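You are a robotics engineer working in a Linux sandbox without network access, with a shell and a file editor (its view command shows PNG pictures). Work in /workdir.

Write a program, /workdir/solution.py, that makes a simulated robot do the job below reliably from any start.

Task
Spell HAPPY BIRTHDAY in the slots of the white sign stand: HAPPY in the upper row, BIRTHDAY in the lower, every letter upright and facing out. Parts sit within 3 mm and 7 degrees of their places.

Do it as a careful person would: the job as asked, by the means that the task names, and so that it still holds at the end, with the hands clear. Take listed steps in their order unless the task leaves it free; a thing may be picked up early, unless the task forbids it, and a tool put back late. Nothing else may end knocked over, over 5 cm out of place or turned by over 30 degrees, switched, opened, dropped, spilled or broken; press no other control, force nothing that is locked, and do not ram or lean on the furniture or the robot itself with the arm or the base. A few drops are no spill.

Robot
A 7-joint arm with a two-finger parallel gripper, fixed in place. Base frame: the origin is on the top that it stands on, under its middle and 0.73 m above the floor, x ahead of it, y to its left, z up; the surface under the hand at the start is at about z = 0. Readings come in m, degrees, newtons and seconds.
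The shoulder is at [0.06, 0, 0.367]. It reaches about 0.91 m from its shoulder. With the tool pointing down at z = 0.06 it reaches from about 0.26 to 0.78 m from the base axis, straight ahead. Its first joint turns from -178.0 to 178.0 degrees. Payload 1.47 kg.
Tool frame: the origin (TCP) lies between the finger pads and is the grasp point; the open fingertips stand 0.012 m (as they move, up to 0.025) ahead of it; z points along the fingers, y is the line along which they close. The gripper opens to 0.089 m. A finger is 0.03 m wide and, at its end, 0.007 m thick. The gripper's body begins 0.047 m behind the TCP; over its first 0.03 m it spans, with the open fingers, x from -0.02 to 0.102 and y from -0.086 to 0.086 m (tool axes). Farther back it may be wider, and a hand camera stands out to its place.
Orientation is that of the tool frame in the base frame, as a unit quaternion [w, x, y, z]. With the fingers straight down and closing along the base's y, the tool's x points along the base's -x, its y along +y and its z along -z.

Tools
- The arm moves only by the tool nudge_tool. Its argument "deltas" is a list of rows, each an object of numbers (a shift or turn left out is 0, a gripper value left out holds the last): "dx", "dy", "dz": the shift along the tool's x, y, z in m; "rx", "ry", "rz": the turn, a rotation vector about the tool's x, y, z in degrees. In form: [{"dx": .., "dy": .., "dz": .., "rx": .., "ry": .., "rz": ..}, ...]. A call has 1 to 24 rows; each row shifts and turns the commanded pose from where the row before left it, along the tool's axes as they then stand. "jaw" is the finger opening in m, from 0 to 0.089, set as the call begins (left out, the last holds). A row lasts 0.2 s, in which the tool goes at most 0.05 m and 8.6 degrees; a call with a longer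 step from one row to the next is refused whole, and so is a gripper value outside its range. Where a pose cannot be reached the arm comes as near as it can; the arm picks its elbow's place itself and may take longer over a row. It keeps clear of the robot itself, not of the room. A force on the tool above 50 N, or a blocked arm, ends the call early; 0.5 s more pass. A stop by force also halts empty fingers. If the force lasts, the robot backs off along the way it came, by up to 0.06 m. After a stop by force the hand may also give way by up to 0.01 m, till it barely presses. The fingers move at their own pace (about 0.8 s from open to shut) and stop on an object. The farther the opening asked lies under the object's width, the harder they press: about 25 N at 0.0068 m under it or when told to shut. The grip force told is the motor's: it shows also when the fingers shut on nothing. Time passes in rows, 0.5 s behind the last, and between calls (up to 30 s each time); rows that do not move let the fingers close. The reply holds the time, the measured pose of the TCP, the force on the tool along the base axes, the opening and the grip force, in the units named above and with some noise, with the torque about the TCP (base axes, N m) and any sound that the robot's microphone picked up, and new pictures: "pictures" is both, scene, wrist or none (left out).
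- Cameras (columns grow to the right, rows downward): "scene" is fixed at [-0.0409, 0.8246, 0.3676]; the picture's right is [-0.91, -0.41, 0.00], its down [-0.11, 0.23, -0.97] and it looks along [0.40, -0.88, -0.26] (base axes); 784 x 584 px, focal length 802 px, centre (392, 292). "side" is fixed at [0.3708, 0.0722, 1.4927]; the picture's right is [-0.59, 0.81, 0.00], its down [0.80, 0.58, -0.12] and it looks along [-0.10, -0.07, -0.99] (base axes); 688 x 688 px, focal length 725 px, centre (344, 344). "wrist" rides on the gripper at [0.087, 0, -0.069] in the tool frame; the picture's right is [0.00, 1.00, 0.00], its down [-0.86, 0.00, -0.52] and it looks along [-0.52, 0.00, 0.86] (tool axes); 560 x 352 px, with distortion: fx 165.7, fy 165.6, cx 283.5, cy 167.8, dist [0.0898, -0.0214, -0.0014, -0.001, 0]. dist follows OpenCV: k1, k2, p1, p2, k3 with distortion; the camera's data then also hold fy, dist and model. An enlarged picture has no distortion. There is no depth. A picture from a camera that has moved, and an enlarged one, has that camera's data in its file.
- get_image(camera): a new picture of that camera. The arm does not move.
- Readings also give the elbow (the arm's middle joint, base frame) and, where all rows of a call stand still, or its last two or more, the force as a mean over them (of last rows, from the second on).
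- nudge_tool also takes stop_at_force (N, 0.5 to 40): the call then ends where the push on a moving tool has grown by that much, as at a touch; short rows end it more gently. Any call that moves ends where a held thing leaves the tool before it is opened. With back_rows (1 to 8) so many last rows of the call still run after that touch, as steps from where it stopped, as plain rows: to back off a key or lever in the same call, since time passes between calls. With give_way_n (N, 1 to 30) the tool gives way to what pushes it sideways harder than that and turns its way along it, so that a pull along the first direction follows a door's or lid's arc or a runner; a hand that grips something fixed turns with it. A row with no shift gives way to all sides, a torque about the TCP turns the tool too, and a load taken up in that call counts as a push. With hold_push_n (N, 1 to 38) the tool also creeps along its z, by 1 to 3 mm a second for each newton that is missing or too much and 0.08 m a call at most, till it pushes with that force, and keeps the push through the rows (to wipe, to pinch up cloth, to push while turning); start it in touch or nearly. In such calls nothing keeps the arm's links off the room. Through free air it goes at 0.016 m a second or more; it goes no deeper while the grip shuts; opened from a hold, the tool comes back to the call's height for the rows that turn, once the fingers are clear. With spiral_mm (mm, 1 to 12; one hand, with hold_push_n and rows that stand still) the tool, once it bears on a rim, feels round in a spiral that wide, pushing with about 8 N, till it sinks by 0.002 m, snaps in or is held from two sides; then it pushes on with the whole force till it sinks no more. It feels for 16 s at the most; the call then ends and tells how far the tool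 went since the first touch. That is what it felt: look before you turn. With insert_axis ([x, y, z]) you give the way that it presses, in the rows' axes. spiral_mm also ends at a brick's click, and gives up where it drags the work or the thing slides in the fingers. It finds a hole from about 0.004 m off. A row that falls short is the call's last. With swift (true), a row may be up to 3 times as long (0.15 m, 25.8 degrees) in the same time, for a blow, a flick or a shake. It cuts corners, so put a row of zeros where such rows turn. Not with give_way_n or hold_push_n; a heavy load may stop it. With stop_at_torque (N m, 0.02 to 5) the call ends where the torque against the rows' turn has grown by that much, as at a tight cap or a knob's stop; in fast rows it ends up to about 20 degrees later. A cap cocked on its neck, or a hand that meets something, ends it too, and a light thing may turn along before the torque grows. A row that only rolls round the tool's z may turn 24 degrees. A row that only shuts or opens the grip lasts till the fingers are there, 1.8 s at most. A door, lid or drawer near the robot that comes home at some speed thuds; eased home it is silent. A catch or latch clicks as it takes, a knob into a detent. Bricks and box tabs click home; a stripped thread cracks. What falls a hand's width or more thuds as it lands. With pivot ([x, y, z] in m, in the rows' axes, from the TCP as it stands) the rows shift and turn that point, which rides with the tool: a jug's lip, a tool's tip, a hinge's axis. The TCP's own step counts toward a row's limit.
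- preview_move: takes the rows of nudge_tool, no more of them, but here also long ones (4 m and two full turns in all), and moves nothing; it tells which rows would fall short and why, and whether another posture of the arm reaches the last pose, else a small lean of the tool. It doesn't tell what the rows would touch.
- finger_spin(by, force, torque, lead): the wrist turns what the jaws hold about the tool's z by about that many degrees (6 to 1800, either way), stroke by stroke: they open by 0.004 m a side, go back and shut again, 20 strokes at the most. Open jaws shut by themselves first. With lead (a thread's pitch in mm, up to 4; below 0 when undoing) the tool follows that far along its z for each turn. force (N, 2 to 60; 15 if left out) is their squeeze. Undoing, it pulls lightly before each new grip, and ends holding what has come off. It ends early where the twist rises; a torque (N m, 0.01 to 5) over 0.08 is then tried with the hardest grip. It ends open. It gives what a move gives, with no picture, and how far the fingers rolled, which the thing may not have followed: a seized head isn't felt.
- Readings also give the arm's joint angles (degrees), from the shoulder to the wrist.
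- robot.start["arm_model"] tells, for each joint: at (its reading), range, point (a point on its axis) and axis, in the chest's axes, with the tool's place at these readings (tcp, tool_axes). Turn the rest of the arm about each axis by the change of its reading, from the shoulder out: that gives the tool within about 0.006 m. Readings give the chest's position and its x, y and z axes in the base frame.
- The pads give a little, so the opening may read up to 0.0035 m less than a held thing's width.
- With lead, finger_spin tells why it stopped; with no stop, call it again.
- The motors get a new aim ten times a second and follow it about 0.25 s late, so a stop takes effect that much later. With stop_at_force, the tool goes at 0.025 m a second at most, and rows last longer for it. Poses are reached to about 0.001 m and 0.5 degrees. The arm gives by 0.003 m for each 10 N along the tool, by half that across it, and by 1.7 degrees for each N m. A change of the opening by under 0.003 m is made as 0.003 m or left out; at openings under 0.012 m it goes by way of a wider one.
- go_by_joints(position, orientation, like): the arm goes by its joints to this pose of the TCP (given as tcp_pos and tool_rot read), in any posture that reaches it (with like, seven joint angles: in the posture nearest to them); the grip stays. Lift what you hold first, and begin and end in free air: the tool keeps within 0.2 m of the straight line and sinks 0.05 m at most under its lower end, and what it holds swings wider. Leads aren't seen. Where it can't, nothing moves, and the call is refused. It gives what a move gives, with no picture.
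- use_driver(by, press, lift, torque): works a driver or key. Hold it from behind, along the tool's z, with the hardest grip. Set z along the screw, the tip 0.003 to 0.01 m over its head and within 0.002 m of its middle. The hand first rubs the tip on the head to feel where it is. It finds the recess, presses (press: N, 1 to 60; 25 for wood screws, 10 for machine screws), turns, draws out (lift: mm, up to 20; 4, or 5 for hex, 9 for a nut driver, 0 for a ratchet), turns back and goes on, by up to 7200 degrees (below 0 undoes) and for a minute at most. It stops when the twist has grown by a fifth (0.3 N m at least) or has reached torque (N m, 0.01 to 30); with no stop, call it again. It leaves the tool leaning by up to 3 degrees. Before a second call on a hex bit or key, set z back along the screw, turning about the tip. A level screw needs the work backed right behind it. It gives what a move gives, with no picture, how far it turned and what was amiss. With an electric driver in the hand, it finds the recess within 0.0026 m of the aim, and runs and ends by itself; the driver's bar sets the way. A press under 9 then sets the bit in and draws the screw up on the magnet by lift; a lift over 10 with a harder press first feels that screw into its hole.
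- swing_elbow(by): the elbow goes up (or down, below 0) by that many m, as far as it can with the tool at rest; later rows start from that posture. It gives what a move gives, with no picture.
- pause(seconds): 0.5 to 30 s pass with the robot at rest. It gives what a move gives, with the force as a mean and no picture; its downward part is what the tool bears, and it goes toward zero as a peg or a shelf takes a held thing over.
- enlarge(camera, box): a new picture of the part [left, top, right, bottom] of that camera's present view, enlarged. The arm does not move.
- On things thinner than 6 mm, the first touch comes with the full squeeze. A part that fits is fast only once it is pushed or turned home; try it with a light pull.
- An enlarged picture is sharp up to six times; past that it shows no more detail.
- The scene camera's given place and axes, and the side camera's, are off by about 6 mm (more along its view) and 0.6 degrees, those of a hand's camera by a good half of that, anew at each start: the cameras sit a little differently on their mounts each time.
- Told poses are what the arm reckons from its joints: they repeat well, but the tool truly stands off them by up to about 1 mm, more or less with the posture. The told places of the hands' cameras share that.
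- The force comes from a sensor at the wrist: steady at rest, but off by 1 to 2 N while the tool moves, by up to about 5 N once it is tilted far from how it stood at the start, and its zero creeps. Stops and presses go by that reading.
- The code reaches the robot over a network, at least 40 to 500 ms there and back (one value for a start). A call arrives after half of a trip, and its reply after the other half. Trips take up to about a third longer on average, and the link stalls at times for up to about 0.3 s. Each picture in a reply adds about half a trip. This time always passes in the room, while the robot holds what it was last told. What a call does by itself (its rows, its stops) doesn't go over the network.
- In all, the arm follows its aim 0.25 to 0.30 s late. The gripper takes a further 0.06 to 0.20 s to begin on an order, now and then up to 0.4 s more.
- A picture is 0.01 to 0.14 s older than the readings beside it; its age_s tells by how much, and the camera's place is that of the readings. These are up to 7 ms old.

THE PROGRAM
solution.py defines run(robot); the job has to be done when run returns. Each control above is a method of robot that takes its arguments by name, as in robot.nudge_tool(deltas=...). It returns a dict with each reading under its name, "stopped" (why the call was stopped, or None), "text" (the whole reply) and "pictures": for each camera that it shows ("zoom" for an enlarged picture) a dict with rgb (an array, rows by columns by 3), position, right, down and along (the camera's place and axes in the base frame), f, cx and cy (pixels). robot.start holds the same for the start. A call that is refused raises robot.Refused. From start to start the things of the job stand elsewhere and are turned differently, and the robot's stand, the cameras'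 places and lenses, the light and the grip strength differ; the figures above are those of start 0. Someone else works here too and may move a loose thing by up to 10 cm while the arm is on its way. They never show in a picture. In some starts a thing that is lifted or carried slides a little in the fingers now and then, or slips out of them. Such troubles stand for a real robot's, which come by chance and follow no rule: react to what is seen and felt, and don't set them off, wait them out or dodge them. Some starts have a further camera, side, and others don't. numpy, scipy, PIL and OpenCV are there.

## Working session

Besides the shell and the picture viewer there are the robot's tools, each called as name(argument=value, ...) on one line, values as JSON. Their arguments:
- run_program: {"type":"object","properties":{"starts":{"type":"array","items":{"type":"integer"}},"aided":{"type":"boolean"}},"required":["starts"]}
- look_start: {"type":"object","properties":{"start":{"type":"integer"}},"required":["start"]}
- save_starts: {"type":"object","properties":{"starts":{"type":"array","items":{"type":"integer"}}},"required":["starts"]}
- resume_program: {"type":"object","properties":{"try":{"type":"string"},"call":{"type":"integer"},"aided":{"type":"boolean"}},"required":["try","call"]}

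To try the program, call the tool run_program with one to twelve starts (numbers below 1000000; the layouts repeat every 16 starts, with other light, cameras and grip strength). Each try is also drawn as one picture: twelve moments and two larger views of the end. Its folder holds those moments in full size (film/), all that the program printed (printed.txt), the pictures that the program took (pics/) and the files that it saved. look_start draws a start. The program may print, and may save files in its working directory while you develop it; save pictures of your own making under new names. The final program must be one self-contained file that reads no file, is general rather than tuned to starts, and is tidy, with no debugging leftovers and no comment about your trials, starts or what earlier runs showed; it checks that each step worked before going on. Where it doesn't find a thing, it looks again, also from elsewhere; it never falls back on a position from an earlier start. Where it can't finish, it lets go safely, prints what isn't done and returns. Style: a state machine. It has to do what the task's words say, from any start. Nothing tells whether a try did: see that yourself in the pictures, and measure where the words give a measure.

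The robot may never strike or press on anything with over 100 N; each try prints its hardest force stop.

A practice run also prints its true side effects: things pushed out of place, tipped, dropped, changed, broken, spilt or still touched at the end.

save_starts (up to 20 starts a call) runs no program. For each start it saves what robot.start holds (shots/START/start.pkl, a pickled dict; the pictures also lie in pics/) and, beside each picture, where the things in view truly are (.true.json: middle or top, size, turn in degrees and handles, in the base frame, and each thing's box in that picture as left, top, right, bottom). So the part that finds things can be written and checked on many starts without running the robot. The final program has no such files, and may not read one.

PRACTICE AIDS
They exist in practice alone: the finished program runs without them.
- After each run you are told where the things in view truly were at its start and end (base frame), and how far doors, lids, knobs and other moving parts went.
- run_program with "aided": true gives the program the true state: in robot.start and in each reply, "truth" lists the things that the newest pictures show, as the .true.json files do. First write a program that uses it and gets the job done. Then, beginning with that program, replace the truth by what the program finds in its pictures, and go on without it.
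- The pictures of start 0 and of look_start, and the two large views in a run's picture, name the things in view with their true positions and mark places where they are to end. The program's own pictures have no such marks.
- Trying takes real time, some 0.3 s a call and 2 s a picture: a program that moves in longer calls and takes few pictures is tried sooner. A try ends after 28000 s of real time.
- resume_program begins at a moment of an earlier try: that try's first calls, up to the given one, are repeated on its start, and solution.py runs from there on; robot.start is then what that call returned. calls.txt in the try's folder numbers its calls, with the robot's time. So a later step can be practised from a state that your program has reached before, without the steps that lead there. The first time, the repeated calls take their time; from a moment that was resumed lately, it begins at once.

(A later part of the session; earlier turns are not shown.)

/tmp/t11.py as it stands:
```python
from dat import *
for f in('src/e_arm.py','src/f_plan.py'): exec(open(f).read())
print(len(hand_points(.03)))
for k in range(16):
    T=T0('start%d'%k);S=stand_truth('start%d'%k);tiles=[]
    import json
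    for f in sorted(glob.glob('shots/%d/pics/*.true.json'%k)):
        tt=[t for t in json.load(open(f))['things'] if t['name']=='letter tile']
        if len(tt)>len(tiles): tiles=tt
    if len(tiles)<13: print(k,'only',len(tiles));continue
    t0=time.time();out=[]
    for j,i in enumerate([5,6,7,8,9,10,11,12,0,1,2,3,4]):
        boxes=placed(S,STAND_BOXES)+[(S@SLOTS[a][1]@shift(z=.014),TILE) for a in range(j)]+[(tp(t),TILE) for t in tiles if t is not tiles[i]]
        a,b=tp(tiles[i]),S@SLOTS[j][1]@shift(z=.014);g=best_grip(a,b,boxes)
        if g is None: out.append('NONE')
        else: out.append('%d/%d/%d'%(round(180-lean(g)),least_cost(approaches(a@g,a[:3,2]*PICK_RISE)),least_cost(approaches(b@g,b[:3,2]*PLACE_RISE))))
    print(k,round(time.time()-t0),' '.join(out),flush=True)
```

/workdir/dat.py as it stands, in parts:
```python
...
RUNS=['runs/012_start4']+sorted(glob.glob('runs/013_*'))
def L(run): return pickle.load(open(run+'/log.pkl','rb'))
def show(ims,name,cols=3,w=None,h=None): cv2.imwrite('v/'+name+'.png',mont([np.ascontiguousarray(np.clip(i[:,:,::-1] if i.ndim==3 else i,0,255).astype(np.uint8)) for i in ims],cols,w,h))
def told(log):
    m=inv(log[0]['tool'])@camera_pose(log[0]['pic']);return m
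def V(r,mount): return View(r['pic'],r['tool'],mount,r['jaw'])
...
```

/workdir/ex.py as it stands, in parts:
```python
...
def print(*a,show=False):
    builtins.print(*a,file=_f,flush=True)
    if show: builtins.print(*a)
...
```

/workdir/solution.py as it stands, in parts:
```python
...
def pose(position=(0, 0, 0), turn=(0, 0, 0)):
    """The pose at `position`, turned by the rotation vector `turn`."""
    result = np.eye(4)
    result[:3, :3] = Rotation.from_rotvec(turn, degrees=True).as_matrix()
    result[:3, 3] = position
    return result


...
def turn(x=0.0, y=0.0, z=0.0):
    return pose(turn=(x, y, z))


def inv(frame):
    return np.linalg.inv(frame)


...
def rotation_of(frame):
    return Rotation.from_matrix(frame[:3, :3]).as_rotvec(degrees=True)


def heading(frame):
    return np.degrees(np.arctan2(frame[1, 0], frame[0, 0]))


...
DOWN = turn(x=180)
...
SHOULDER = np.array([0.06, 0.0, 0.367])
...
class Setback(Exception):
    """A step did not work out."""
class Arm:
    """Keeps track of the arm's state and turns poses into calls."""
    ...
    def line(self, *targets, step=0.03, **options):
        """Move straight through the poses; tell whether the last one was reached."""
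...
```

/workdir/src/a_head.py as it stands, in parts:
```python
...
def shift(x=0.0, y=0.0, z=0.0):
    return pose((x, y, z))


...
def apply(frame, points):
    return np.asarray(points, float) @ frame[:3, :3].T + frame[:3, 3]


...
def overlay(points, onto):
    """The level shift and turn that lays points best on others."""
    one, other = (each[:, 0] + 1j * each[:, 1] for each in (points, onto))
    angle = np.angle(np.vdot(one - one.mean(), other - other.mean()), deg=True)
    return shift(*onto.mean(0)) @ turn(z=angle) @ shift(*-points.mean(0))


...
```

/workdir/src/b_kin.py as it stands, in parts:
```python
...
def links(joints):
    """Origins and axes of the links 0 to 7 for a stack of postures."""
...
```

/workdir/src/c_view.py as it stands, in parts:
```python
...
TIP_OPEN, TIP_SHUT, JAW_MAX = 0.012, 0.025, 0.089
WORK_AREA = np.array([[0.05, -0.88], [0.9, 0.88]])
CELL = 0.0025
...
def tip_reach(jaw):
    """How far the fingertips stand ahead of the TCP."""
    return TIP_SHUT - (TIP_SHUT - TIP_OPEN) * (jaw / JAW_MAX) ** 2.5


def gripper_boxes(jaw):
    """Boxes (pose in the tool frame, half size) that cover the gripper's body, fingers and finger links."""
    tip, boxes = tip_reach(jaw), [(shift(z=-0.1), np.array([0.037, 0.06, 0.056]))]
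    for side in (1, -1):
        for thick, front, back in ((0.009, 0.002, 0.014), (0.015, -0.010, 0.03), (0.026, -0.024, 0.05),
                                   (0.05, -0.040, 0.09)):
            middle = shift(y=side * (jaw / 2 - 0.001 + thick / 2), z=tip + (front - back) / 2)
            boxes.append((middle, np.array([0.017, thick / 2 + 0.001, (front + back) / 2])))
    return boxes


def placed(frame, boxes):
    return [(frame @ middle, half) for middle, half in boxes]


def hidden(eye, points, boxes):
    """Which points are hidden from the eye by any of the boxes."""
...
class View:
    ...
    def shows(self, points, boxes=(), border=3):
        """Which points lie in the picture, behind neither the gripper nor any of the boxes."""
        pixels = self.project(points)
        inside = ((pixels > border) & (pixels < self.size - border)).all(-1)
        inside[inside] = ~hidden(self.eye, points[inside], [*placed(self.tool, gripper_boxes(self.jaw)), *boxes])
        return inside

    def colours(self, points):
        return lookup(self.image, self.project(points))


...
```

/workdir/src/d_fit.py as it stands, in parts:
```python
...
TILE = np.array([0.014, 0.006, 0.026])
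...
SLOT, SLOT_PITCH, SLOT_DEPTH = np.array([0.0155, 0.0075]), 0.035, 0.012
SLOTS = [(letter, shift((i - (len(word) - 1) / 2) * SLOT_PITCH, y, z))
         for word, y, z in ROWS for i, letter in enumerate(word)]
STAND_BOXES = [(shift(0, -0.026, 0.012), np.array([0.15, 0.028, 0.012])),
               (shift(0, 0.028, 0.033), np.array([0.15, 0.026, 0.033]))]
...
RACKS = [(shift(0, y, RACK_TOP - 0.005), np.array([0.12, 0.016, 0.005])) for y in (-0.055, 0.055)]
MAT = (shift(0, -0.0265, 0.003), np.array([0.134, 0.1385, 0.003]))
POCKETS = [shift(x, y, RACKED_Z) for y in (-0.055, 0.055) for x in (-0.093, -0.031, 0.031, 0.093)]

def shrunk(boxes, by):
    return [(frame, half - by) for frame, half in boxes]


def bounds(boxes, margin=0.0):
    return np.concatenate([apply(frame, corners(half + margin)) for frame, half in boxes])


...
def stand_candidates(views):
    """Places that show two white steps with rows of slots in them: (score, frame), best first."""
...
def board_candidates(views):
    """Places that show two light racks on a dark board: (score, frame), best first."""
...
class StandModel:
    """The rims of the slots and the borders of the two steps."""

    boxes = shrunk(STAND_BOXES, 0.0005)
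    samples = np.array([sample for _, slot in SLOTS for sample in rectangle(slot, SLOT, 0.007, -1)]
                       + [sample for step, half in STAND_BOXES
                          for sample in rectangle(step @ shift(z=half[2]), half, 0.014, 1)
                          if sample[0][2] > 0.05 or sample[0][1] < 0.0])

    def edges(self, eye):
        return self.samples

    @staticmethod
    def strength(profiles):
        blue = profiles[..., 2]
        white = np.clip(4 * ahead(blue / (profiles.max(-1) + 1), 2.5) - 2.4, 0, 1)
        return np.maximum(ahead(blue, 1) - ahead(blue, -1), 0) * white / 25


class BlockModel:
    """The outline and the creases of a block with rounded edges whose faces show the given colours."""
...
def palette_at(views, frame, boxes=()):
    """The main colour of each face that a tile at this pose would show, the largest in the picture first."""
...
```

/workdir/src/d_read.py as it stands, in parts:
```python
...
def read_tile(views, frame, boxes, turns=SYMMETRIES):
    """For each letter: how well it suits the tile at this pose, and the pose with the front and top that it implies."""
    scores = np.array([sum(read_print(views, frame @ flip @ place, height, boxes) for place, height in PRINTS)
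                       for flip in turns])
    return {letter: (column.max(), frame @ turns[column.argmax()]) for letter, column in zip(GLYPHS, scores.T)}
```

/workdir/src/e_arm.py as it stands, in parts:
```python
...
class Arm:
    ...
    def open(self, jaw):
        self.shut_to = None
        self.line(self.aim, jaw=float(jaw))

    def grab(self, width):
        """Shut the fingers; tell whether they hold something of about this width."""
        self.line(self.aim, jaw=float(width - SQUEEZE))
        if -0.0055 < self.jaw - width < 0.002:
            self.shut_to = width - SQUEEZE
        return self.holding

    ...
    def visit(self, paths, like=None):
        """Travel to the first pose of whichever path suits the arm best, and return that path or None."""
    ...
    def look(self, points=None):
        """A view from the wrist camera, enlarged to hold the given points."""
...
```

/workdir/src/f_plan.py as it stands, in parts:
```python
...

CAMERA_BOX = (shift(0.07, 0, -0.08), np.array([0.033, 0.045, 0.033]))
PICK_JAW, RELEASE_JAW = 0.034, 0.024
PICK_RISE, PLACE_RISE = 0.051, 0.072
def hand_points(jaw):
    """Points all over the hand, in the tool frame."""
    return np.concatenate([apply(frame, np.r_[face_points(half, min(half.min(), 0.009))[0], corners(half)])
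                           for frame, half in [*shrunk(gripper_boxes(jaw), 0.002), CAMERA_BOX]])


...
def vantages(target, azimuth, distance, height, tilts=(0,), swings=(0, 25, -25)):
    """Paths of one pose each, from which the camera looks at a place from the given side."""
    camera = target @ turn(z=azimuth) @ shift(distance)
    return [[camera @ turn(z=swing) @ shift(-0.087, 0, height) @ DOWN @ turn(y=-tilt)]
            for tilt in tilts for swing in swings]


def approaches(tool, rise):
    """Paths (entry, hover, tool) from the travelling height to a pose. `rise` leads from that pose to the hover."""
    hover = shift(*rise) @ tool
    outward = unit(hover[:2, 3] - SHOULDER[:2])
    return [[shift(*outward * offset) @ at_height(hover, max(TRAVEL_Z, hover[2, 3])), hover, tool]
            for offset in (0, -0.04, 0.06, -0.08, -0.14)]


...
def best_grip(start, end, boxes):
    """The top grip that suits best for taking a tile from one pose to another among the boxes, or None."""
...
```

View /workdir/v/a.png

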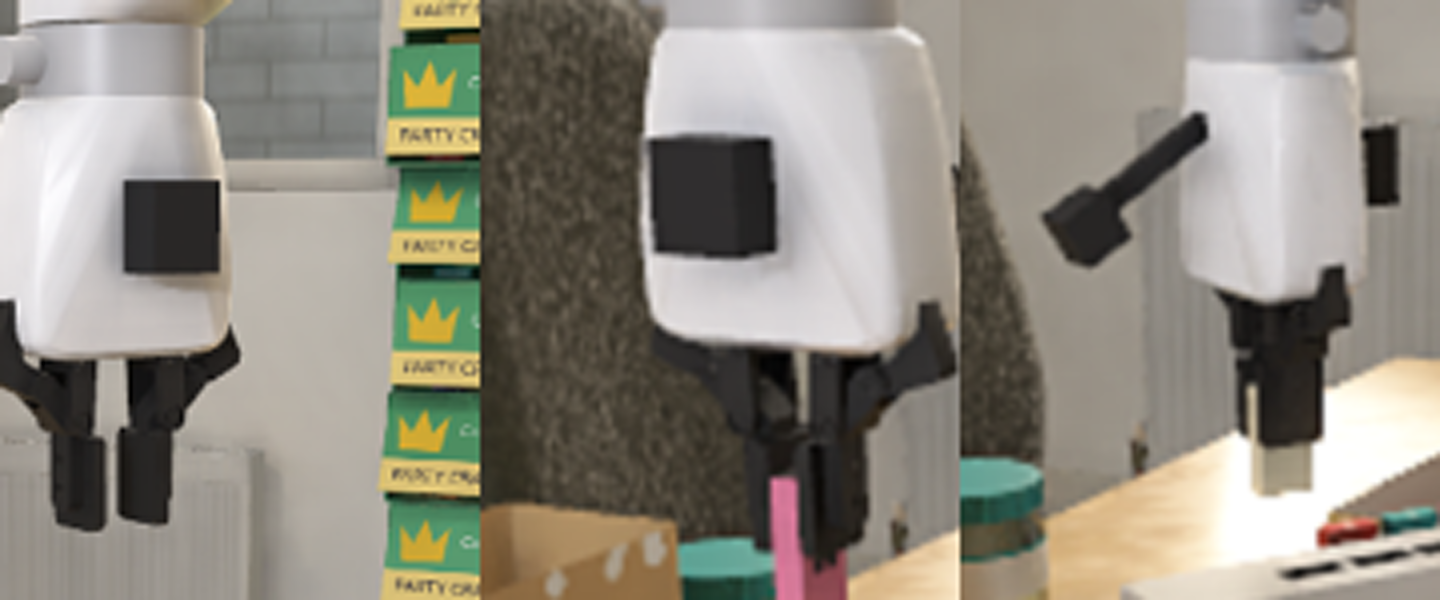

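```bash
cd /workdir && python3 - <<'EOF'
s=open('src/c_view.py').read()
a=s.index('def gripper_boxes');b=s.index('def placed')
s=s[:a]+'''def gripper_boxes(jaw):
    """Boxes (pose in the tool frame, half size) that fill the gripper's body, fingers and finger links."""
    tip, boxes = tip_reach(jaw), [(shift(z=-0.105), np.array([0.036, 0.055, 0.05]))]
    for side, (thick, front, back) in itertools.product((1, -1), FINGER):
        middle = shift(y=side * (jaw + thick) / 2, z=tip - (front + back) / 2)
        boxes.append((middle, np.array([0.015, thick / 2, (back - front) / 2])))
    return boxes


def grown(boxes, by):
    return [(frame, half + by) for frame, half in boxes]


'''+s[b:]
s=s.replace("WORK_AREA =","# A finger's thickness between two distances from its tip.\nFINGER = [(0.008, 0, 0.02), (0.012, 0.02, 0.038), (0.028, 0.038, 0.05), (0.046, 0.05, 0.09)]\nWORK_AREA =",1)
s=s.replace('''        inside[inside] = ~hidden(self.eye, points[inside], [*placed(self.tool, gripper_boxes(self.jaw)), *boxes])''','''        gripper = placed(self.tool, grown(gripper_boxes(self.jaw), 0.002))
        inside[inside] = ~hidden(self.eye, points[inside], [*gripper, *boxes])''')
open('src/c_view.py','w').write(s)
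s=open('src/d_fit.py').read()
s=s.replace('''def shrunk(boxes, by):
    return [(frame, half - by) for frame, half in boxes]


''','').replace("shrunk(STAND_BOXES, 0.0005)","grown(STAND_BOXES, -0.0005)").replace("MAT = (shift(0, -0.0265, 0.003), np.array([0.134, 0.1385, 0.003]))","BOARD_BOXES = [(shift(0, -0.0265, 0.0045), np.array([0.134, 0.1385, 0.0045])), *RACKS]")
open('src/d_fit.py','w').write(s)
s=open('src/f_plan.py').read()
s=s.replace("CAMERA_BOX = (shift(0.07, 0, -0.08), np.array([0.033, 0.045, 0.033]))","""# The camera, its strut and the box on the back of the gripper.
HAND_BOXES = [(shift(0.085, 0, -0.07), np.array([0.02, 0.018, 0.023])),
              (shift(0.055, 0, -0.11), np.array([0.02, 0.01, 0.025])),
              (shift(-0.045, 0, -0.11), np.array([0.01, 0.02, 0.02]))]""").replace("[*shrunk(gripper_boxes(jaw), 0.002), CAMERA_BOX]","[*gripper_boxes(jaw), *HAND_BOXES]").replace("min(half.min(), 0.009)","0.007")
open('src/f_plan.py','w').write(s)
EOF
cat > /tmp/t13.py <<'EOF'
from dat import *
log=L(RUNS[1]);m=told(log);ims=[]
for tag in('survey','hover5','over5','placed5'):
    v=V([r for r in log if r['tag']==tag][0],m);u=np.stack(np.meshgrid(np.arange(560)+.5,np.arange(350)+.5),-1);P=apply(v.camera,np.concatenate([(u-v.centre)/v.focal,np.ones((350,560,1))],-1)*.5)
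    ok=v.shows(P,border=0).astype(np.uint8);e=cv2.morphologyEx(ok,cv2.MORPH_GRADIENT,np.ones((2,2),np.uint8))>0;im=v.image.copy();im[e]=(255,0,255);ims.append(im)
show(ims,'a',2)
EOF
python3 - < /tmp/t13.py;  timeout 500 python3 - < /tmp/t11.py
```

```text
2348
0 3 0/3/6 0/5/6 0/5/6 0/5/6 0/5/5 0/3/5 0/3/5 0/4/4 0/4/7 0/8/7 0/4/7 0/3/6 0/5/6
1 3 0/4/6 0/3/6 0/3/6 0/3/5 0/3/5 0/5/5 0/6/4 0/3/4 0/7/4 0/3/4 8/5/31 0/5/4 0/42/4
2 14 8/5/84 0/7/90 8/17/16 0/6/13 0/5/7 0/3/6 0/3/5 0/5/5 0/3/82 8/51/8 0/4/8 0/3/6 0/4/5
3 9 8/6/51 0/8/74 0/6/38 0/6/24 0/6/7 0/3/6 0/3/6 0/5/5 0/3/7 0/71/6 0/5/6 0/3/5 0/4/5
4 20 8/7/60 8/15/59 8/13/56 0/6/82 8/20/19 0/3/29 0/3/7 0/5/6 8/4/40 8/51/23 0/5/26 0/3/7 0/4/6
5 4 0/5/7 0/6/5 0/3/5 0/8/6 0/3/6 0/5/7 0/12/17 0/3/75 0/12/4 0/3/4 16/7/9 0/5/6 0/8/6
6 3 0/3/8 0/5/9 0/5/11 0/4/10 0/5/8 0/3/8 0/3/7 0/4/7 0/4/6 0/8/6 0/4/6 0/3/6 0/5/5
7 8 8/4/53 0/8/80 0/5/60 0/7/27 0/5/7 0/3/6 0/2/5 0/5/5 0/3/8 0/43/7 0/5/6 0/3/5 0/3/5
8 5 0/5/21 0/4/14 0/2/8 8/9/9 0/3/7 0/5/8 8/39/14 0/3/85 0/12/4 0/3/5 16/7/20 0/5/6 0/12/7
9 2 0/3/5 0/6/5 0/5/4 0/5/4 0/5/4 0/3/4 0/3/3 0/4/3 0/3/5 0/9/5 0/4/4 0/3/4 0/4/4
10 4 32/16/41 0/9/6 0/5/6 0/8/5 0/5/4 8/53/11 0/3/4 0/5/3 0/2/7 0/7/6 0/5/5 0/3/4 0/3/4
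11 4 0/5/4 0/6/5 0/3/5 0/8/6 0/3/7 0/5/8 0/7/51 8/5/53 0/8/4 0/3/5 16/7/8 0/5/6 0/8/7
12 10 0/3/74 8/51/23 0/7/36 0/8/7 0/7/7 0/3/6 0/3/5 0/6/5 0/3/6 8/55/10 0/5/5 0/3/5 0/4/4
13 17 8/4/57 8/12/56 8/13/55 0/5/84 8/23/26 0/3/26 0/3/8 0/5/7 8/4/44 8/51/18 0/4/18 0/3/7 0/5/6
14 4 8/6/18 0/14/6 0/6/6 0/7/5 0/6/5 0/3/5 0/2/5 0/5/4 0/3/8 0/68/7 0/5/6 0/3/6 0/3/5
15 3 0/4/4 0/4/5 0/3/5 0/3/6 0/4/6 0/4/6 0/5/7 0/3/7 0/5/6 0/5/6 0/3/7 0/5/8 0/8/13
```

View /workdir/v/a.png

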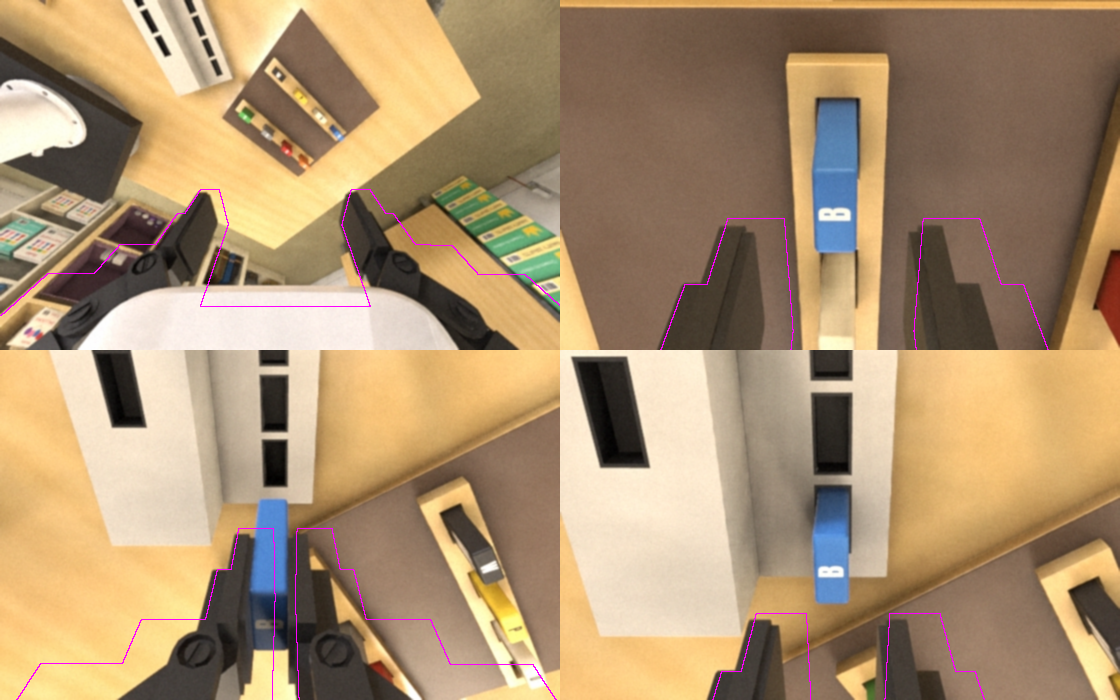

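```bash
cd /workdir && python3 - <<'EOF'
s=open('src/c_view.py').read()
s=s.replace("[(shift(z=-0.105), np.array([0.036, 0.055, 0.05]))]","[(shift(z=-0.1), np.array([0.036, 0.055, 0.054]))]")
open('src/c_view.py','w').write(s)
s=open('src/d_fit.py').read()
s=s.replace('''    boxes = grown(STAND_BOXES, -0.0005)
''','').replace('''    def edges(self, eye):
        return self.samples
''','''    def __init__(self, seats=()):
        self.boxes = grown(STAND_BOXES, -0.0005) + [(seat, TILE + 0.0005) for seat in seats]

    def edges(self, eye):
        return self.samples
''').replace('''STAND_BOXES = [(''','''SEATS = [slot @ shift(z=TILE[2] - SLOT_DEPTH) for _, slot in SLOTS]
STAND_BOXES = [(''',1)
open('src/d_fit.py','w').write(s)
EOF
cat > src/g_job.py <<'EOF'


# ---------------------------------------------------------------- the job

OVERVIEWS = [[shift(SHOULDER[0]) @ turn(z=azimuth) @ shift(radius, 0, height) @ DOWN @ turn(y=21)
              for azimuth in azimuths]
             for radius, height, azimuths in ((0.39, 0.385, (-60, -20, 20, 60)), (0.46, 0.3, (75, 38, 0, -38, -75)))]
# Where to aim, from the middle of a slot, in one go after the other.
NUDGES = np.array([(0, 0), (0.8, 0), (-0.8, 0), (0, 1), (0, -1), (0, 0), (1.5, 0), (-1.5, 0), (0.8, 1.2), (-0.8, -1.2),
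                   (0.8, -1.2), (-0.8, 1.2), (2.2, 0), (-2.2, 0), (0, 2), (0, -2)]) / 1000
MAX_SETBACKS = 8


class State(enum.Enum):
    """Each state is handled by the method of Job that bears its name."""

    SURVEY = enum.auto()
    TAKE_STOCK = enum.auto()
    CHOOSE = enum.auto()
    PICK = enum.auto()
    CARRY = enum.auto()
    INSERT = enum.auto()
    CHECK = enum.auto()
    SEARCH = enum.auto()
    INSPECT = enum.auto()
    FINISH = enum.auto()
    DONE = enum.auto()


class Tile:
    """What is known of a tile. Its frame is None while it is held or lost."""

    def __init__(self, frame=None, palette=(), reading=None):
        self.frame, self.palette, self.reading = frame, list(palette), reading
        self.place = None
        self.seated = False
        self.setbacks = 0


class Job:
    def __init__(self, robot):
        self.arm = Arm(robot)
        self.stand, self.boards, self.tiles = None, [], []
        self.overview = []
        self.tile = self.hold = self.path = None
        self.rounds = dict.fromkeys(State, 0)

    def run(self):
        state = State.SURVEY
        while state is not State.DONE:
            self.rounds[state] += 1
            try:
                state = getattr(self, state.name.lower())()
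            except Dropped:
                self.tile.setbacks += 1
                state = State.SEARCH
            except Setback as setback:
                print("setback", setback)
                state = State.FINISH

    # ------------------------------------------------------------ what is known

    def things(self, but=None):
        """Boxes that fill all known things."""
        return [*placed(self.stand, STAND_BOXES), *(box for board in self.boards for box in placed(board, BOARD_BOXES)),
                *((tile.frame, TILE) for tile in self.tiles if tile.frame is not None and tile is not but)]

    def stand_model(self):
        return StandModel([SEATS[tile.place] for tile in self.tiles if tile.seated])

    def move_stand(self, frame):
        self.stand = pose((*frame[:2, 3], 0), (0, 0, heading(frame)))
        for tile in self.tiles:
            if tile.seated:
                tile.frame = self.stand @ SEATS[tile.place]

    def refit(self, views, frame, spread, but=None):
        """Fit a tile near a pose: its frame, how well it fits, and its colours."""
        boxes = grown(self.things(but), 0.0003)
        palette = palette_at(views, frame, boxes)[:3]
        if not palette:
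            return frame, 0.0, palette
        return (*fit(views, BlockModel(palette), frame, spread, boxes)[:2], palette)

    # ------------------------------------------------------------ looking

    def look_over(self, tools):
        return [self.arm.look() for tool in tools if self.arm.visit([[tool]], like=np.zeros(7))]

    def find_stand(self, views):
        """Look at the likely places from four sides. The first success also tells how the camera sits."""
        mount_spread = [0.002, 0.002, 0.003, 0.4, 0.4, 0.4] if self.stand is None else [0] * 6
        for score, frame in stand_candidates(views):
            close = [self.arm.look(bounds(placed(frame, STAND_BOXES), 0.01)) for azimuth in (0, 90, 180, 270)
                     if score > 0.25 and self.arm.visit(vantages(frame, azimuth, 0.037, 0.22))]
            if len(close) >= 2:
                frame, support, change = fit(close, self.stand_model(), frame, [0.005, 0.005, 0.0007, 0.1, 0.1, 2],
                                             mount_spread=mount_spread)
                if support > 0.55:
                    self.arm.mount = self.arm.mount @ change
                    for view in views:
                        view.mount = self.arm.mount
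                    self.move_stand(frame)
                    return True
        return False

    def read_board(self, board, slant):
        """Look at a board from both sides; keep it and its tiles if it holds any."""
        views = [self.arm.look(bounds([(board @ rack @ shift(z=0.02), half + 0.004 + [0, 0, 0.022])], 0.005))
                 for azimuth in (slant - 90, slant + 90)
                 if self.arm.visit(vantages(board, azimuth, 0.17, 0.2, (15, 0), (0, 25, -25, 70, -70)))
                 for rack, half in RACKS]
        found = {}
        for spread in (0.006, 0.003):
            for i, pocket in enumerate(POCKETS):
                boxes = placed(board, RACKS + [(other, TILE + spread / 2) for other in POCKETS if other is not pocket])
                palette = palette_at(views, board @ pocket, boxes)[:3]
                if palette and i not in found:
                    frame, support, _ = fit(views, BlockModel(palette), board @ pocket,
                                            [spread, spread, 0.002, 1.5, 1.5, 3], boxes)
                    reading = read_tile(views, frame, boxes, SYMMETRIES[:2])
                    if support > 0.5 and max(score for score, _ in reading.values()) > 0.1:
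                        found[i] = Tile(frame, palette, reading)
            if len(found) < 3:
                return
            board = overlay(np.array([POCKETS[i][:3, 3] for i in found]),
                            np.array([tile.frame[:3, 3] for tile in found.values()]))
        self.boards.append(board)
        self.tiles += found.values()

    def assign(self):
        """Give each place the tile that reads most like its letter; tell whether all places have one."""
        if not self.tiles:
            return False
        scores = np.array([[tile.reading[letter][0] - max(score for score, _ in tile.reading.values())
                            for tile in self.tiles] for letter, _ in SLOTS])
        for place, i in zip(*linear_sum_assignment(-np.maximum(scores, -0.05))):
            if scores[place, i] > -0.03:
                self.tiles[i].place, self.tiles[i].frame = place, self.tiles[i].reading[SLOTS[place][0]][1]
        return sum(tile.place is not None for tile in self.tiles) == len(SLOTS)

    def sight(self):
        """Measure the held tile and the stand from one camera pose; return the slot's frame as seen from here."""
        arm, slot = self.arm, self.stand @ SLOTS[self.tile.place][1]
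        held = arm.tool @ self.hold
        view = arm.look(bounds([(held, TILE)], 0.01))
        held, support, _ = self.refit([view], held, [0.004, 0.0007, 0.004, 0.5, 4, 0.5])
        if support > 0.4:
            self.hold = inv(arm.tool) @ held
        view = arm.look(bounds([(slot, np.array([0.06, 0.05, 0]))]))
        for off, twist in ((0.0015, 0.4), (0.008, 3)):
            stand, support, _ = fit([view], self.stand_model(), self.stand, [off, off, 0.001, 0.15, 0.15, twist],
                                    [(held, TILE + 0.001)])
            if support > 0.6:
                self.move_stand(stand)
                return stand @ SLOTS[self.tile.place][1]
        return None

    # ------------------------------------------------------------ the states

    def survey(self):
        if self.rounds[State.SURVEY] > 4:
            return State.FINISH
        self.overview = self.look_over(OVERVIEWS[(self.rounds[State.SURVEY] - 1) % 2])
        return State.TAKE_STOCK if self.find_stand(self.overview) else State.SURVEY

    def take_stock(self):
        self.boards, self.tiles = [], []
        for score, board in board_candidates(self.overview):
            if len(self.boards) < 2 and score > 0.2:
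                self.read_board(board, slant=(0, 20, -20)[(self.rounds[State.TAKE_STOCK] - 1) % 3])
        return State.CHOOSE if self.assign() or self.rounds[State.SURVEY] >= 3 else State.SURVEY

    def choose(self):
        waiting = [tile for tile in self.tiles
                   if tile.place is not None and not tile.seated and tile.setbacks < MAX_SETBACKS]
        if not waiting:
            return State.INSPECT
        self.tile = min(waiting, key=lambda tile: tile.place)
        return State.SEARCH if self.tile.frame is None else State.PICK

    def pick(self):
        arm, tile = self.arm, self.tile
        grip = best_grip(tile.frame, self.stand @ SEATS[tile.place], self.things(tile))
        path = None if grip is None else arm.visit(approaches(tile.frame @ grip, tile.frame[:3, 2] * PICK_RISE))
        if path is None or not arm.line(path[1], jaw=PICK_JAW):
            raise Setback("the tile cannot be reached")
        view = arm.look(bounds([(tile.frame, TILE)], 0.025))
        frame, support, _ = self.refit([view], tile.frame, [0.003, 0.003, 0.0005, 0.7, 0.7, 2], tile)
        if support < 0.5:
            arm.line(path[0])
            tile.frame = None
            return State.SEARCH
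        tile.frame, hover = frame, frame @ shift(z=PICK_RISE) @ grip
        if not (arm.line(hover, frame @ grip, step=0.01, stop_at_force=6) and arm.grab(2 * TILE[1])):
            raise Setback("the tile was not gripped")
        tile.frame, self.hold = None, inv(grip)
        if not arm.line(hover, path[0]):
            raise Setback("the tile was not lifted")
        return State.CARRY

    def carry(self):
        seat = self.stand @ SEATS[self.tile.place]
        self.path = self.arm.visit(approaches(seat @ inv(self.hold), seat[:3, 2] * PLACE_RISE))
        if self.path is None or not self.arm.line(self.path[1], step=0.015):
            raise Setback("the slot cannot be reached")
        return State.INSERT

    def insert(self):
        arm = self.arm
        for nudge in NUDGES:
            slot = self.sight()
            if slot is None:
                raise Setback("the stand is not seen")

            def sunk(depth):
                return slot @ shift(*nudge, TILE[2] - depth) @ inv(self.hold)

            hover = sunk(SLOT_DEPTH - PLACE_RISE)
            if arm.line(hover, sunk(-0.003), step=0.012, stop_at_force=5):
                arm.line(sunk(0.005), step=0.001, stop_at_force=3)
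                if not arm.stopped:
                    arm.line(sunk(SLOT_DEPTH - 0.0005), step=0.0015, stop_at_force=4)
            if -apply(inv(slot) @ arm.tool @ self.hold, [0, 0, -TILE[2]])[2] > 0.0065:
                arm.open(RELEASE_JAW)
                self.tile.seated, self.tile.frame = True, self.stand @ SEATS[self.tile.place]
                arm.line(hover, step=0.015)
                return State.CHECK
            arm.line(hover, step=0.015)
        raise Setback("the tile does not go in")

    def check(self):
        tile = self.tile
        view = self.arm.look(bounds([(tile.frame, TILE)], 0.025))
        self.arm.line(self.path[0])
        frame, support, _ = self.refit([view], tile.frame, [0.001, 0.001, 0.002, 3, 2, 1.5], tile)
        return State.CHOOSE

    def search(self):
        self.look_over(OVERVIEWS[0])
        self.tile.setbacks = MAX_SETBACKS
        return State.CHOOSE

    def inspect(self):
        for x in (-0.07, 0.07):
            middle = self.stand @ shift(x)
            if self.arm.visit(vantages(middle, -90, 0.15, 0.2, (15, 0), (0, 25, -25, 70, -70))):
                self.arm.look(bounds([(middle @ shift(z=0.055), np.array([0.085, 0.045, 0.055]))]))
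        return State.FINISH

    def finish(self):
        return State.DONE


def run(robot):
    Job(robot).run()
EOF
mkdir -p dev; cat > dev/log.py <<'EOF'


# ================= DEV
import pickle,builtins,time,traceback,sys
np.set_printoptions(suppress=True,precision=2,linewidth=200)
_f=open('log.txt','w');LOG=[];G={'state':'','truth':[],'n':0}
def say(*a,show=False):
    builtins.print(*a,file=_f,flush=True)
    if show: builtins.print(*a)
def tp(t): return pose(t['centre'],[0,0,t['yaw']])
def err(A,B):
    E=inv(A)@B;return np.r_[E[:3,3]*1000,rotation_of(E)].round(1)
class Spy:
    def __init__(s,robot): s.r=robot;s.start=robot.start;s.Refused=robot.Refused
    def __getattr__(s,name):
        def call(**k):
            G['n']+=1;r=getattr(s.r,name)(**k)
            if name=='enlarge':
                G['truth']=r.get('truth',[]);a=G['job'].arm;p=dict(r['pictures']['zoom']);p['rgb']=cv2.imencode('.jpg',p['rgb'],[cv2.IMWRITE_JPEG_QUALITY,97,cv2.IMWRITE_JPEG_SAMPLING_FACTOR,0x111111])[1];j=G['job']
                LOG.append(dict(tag=G['state'],n=G['n'],pic=p,truth=G['truth'],tool=a.tool,mount=a.mount,jaw=a.jaw,stand=j.stand,boards=list(j.boards),hold=j.hold,place=j.tile and j.tile.place,tiles=[dict(frame=t.frame,palette=t.palette,place=t.place,seated=t.seated) for t in j.tiles]))
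            else:
                G['reply']=r
                if r.get('stopped') or k.get('stop_at_force',9)<=4: say('   ',G['n'],name,r.get('stopped'),r['tcp_pos'],'F',r['ft_force'],'T',r['torque'],r['grip_width'])
            return r
        return call
_fit=fit
def fit(views,model,frame,spread,*a,**k):
    out=_fit(views,model,frame,spread,*a,**k);F=out[0];name='sign' if isinstance(model,StandModel) else 'letter';T=[t for t in G['truth'] if name in t['name']];e=''
    if T:
        t=min(T,key=lambda t:np.linalg.norm(t['centre'][:2]-F[:2,3]));P=tp(t)
        if name=='sign': P[2,3]=0
        if abs(heading(inv(P)@F))>90: P=P@turn(z=180)
        e=(err(P,F),t['tilt'])
    say('    fit',len(LOG)-1,name,len(views),'sup %.2f'%out[1],'moved',err(frame,F),'vs truth',*e);return out
def _wrap(name):
    old=getattr(Job,name)
    def new(s):
        G['state']=name;t=s.tile;say(G['n'],'t',G.get('reply',{}).get('time_s'),name.upper(),t and t.place,s.arm.joints.round())
        try: return old(s)
        except Exception as e:
            say('  !!',G['n'],name,t and t.place,type(e).__name__,e,s.arm.tool[:3,3],show=True);raise
    setattr(Job,name,new)
for _s in State:
    if _s.name!='DONE': _wrap(_s.name.lower())
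def run(robot):
    G['job']=job=Job(Spy(robot))
    try: job.run()
    except Exception: traceback.print_exc(file=sys.stdout)
    finally:
        pickle.dump(LOG,open('log.pkl','wb'));say('end',G['n'],G['reply']['time_s'],sum(t.seated for t in job.tiles),[t.setbacks for t in job.tiles if t.setbacks],show=True)
EOF
cat > build.sh <<'EOF'
#!/bin/bash
cd /workdir; cat src/*.py "$@" > solution.py; python3 -m py_compile solution.py && wc -l solution.py
EOF
chmod +x build.sh; ./build.sh dev/log.py; python3 -c "import cv2;print(cv2.__version__,cv2.IMWRITE_JPEG_SAMPLING_FACTOR)"
```

```text
1237 solution.py
4.12.0 7
```

run_program(starts=[8,13], aided=true)

```text
start 8: the program ran to its end; ended at 533 s after 296 calls; force stops 0; side effects: sign tile11 is still touched; picture: runs/015_start8/film.png
truly, at the start (base frame, m): sign stand middle [0.214, 0.275, 0.033], turned -93.0 degrees; letter tile middle [0.295, -0.068, 0.035], turned -91.0 degrees; letter tile middle [0.29, 0.506, 0.035], turned -89.0 degrees; letter tile middle [0.395, 0.694, 0.035], turned 91.0 degrees; letter tile middle [0.406, -0.008, 0.035], turned -91.0 degrees; letter tile middle [0.298, 0.056, 0.035], turned -91.0 degrees; letter tile middle [0.404, -0.132, 0.035], turned -91.0 degrees; letter tile middle [0.286, 0.63, 0.035], turned -89.0 degrees; letter tile middle [0.398, 0.57, 0.035], turned -89.0 degrees; letter tile middle [0.285, 0.692, 0.035], turned 91.0 degrees; letter tile middle [0.399, 0.508, 0.035], turned -89.0 degrees; letter tile middle [0.405, -0.07, 0.035], turned -91.0 degrees; letter tile middle [0.294, -0.13, 0.035], turned -91.0 degrees; letter tile middle [0.396, 0.632, 0.035], turned -89.0 degrees; favour jar lid middle [0.565, 0.35, 0.081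], turned 90.0 degrees; favour jar middle [0.565, 0.35, 0.043], turned 90.0 degrees
truly, at the end (base frame, m): sign stand middle [0.214, 0.275, 0.033], turned -93.0 degrees; letter tile middle [0.182, 0.259, 0.038], turned -94.0 degrees; letter tile middle [0.29, 0.506, 0.035], turned -89.0 degrees; letter tile middle [0.395, 0.694, 0.035], turned 91.0 degrees; letter tile middle [0.406, -0.008, 0.035], turned -91.0 degrees; letter tile middle [0.298, 0.056, 0.035], turned -91.0 degrees; letter tile middle [0.189, 0.399, 0.038], turned -93.0 degrees; letter tile middle [0.187, 0.364, 0.038], turned -93.0 degrees; letter tile middle [0.186, 0.329, 0.038], turned -93.0 degrees; letter tile middle [0.184, 0.294, 0.038], turned -94.0 degrees; letter tile middle [0.4, 0.508, 0.035], turned -89.0 degrees; letter tile middle [0.181, 0.224, 0.038], turned -93.0 degrees; letter tile middle [0.177, 0.189, 0.11], turned -93.0 degrees; letter tile middle [0.397, 0.632, 0.035], turned -89.0 degrees; spare letter middle [0.296, -0.006, 0.035], turned -91.0 degrees; spare letter middle [0.408, 0.053, 0.035], turned -91.0 degrees
  !! 296 insert 6 Setback the tile does not go in [0.18 0.19 0.13]
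setback the tile does not go in
end 296 533.0 6 []

start 13: the program ran to its end; ended at 747 s after 444 calls; force stops 0; side effects: none; picture: runs/015_start13/film.png
truly, at the start (base frame, m): sign stand middle [0.246, -0.123, 0.033], turned -87.0 degrees; letter tile middle [0.215, -0.461, 0.035], turned -90.0 degrees; letter tile middle [0.245, 0.106, 0.035], turned -88.0 degrees; letter tile middle [0.348, 0.296, 0.035], turned 92.0 degrees; letter tile middle [0.325, -0.399, 0.035], turned -90.0 degrees; letter tile middle [0.215, -0.337, 0.035], turned -90.0 degrees; letter tile middle [0.325, -0.523, 0.035], turned -90.0 degrees; letter tile middle [0.24, 0.23, 0.035], turned -88.0 degrees; letter tile middle [0.352, 0.172, 0.035], turned -88.0 degrees; letter tile middle [0.238, 0.292, 0.035], turned 92.0 degrees; letter tile middle [0.354, 0.11, 0.035], turned -88.0 degrees; letter tile middle [0.325, -0.461, 0.035], turned -90.0 degrees; letter tile middle [0.215, -0.523, 0.035], turned -90.0 degrees; letter tile middle [0.35, 0.234, 0.035], turned -88.0 degrees; spare letter middle [0.325, -0.337, 0.035], turned -90.0 degrees; spare letter middle [0.215, -0.399, 0.035], turned -90.0 degrees
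truly, at the end (base frame, m): sign stand middle [0.246, -0.123, 0.033], turned -87.0 degrees; letter tile middle [0.273, -0.052, 0.08], turned -87.0 degrees; letter tile middle [0.394, 0.191, 0.015], turned -160.0 degrees; letter tile middle [0.276, -0.122, 0.08], turned -87.0 degrees; letter tile middle [0.277, -0.157, 0.08], turned -87.0 degrees; letter tile middle [0.279, -0.192, 0.08], turned -87.0 degrees; letter tile middle [0.209, -0.003, 0.038], turned -87.0 degrees; letter tile middle [0.21, -0.038, 0.038], turned -87.0 degrees; letter tile middle [0.213, -0.073, 0.038], turned -87.0 degrees; letter tile middle [0.214, -0.107, 0.038], turned -87.0 degrees; letter tile middle [0.215, -0.143, 0.038], turned -87.0 degrees; letter tile middle [0.218, -0.177, 0.038], turned -87.0 degrees; letter tile middle [0.274, -0.087, 0.08], turned -87.0 degrees; letter tile middle [0.22, -0.247, 0.038], turned -87.0 degrees; spare letter middle [0.325, -0.337, 0.035], turned -90.0 degrees; spare letter middle [0.215, -0.399, 0.035], turned -90.0 degrees
  !! 238 carry 6 Dropped  [0.41 0.12 0.22]
end 444 746.6 12 [8]
```

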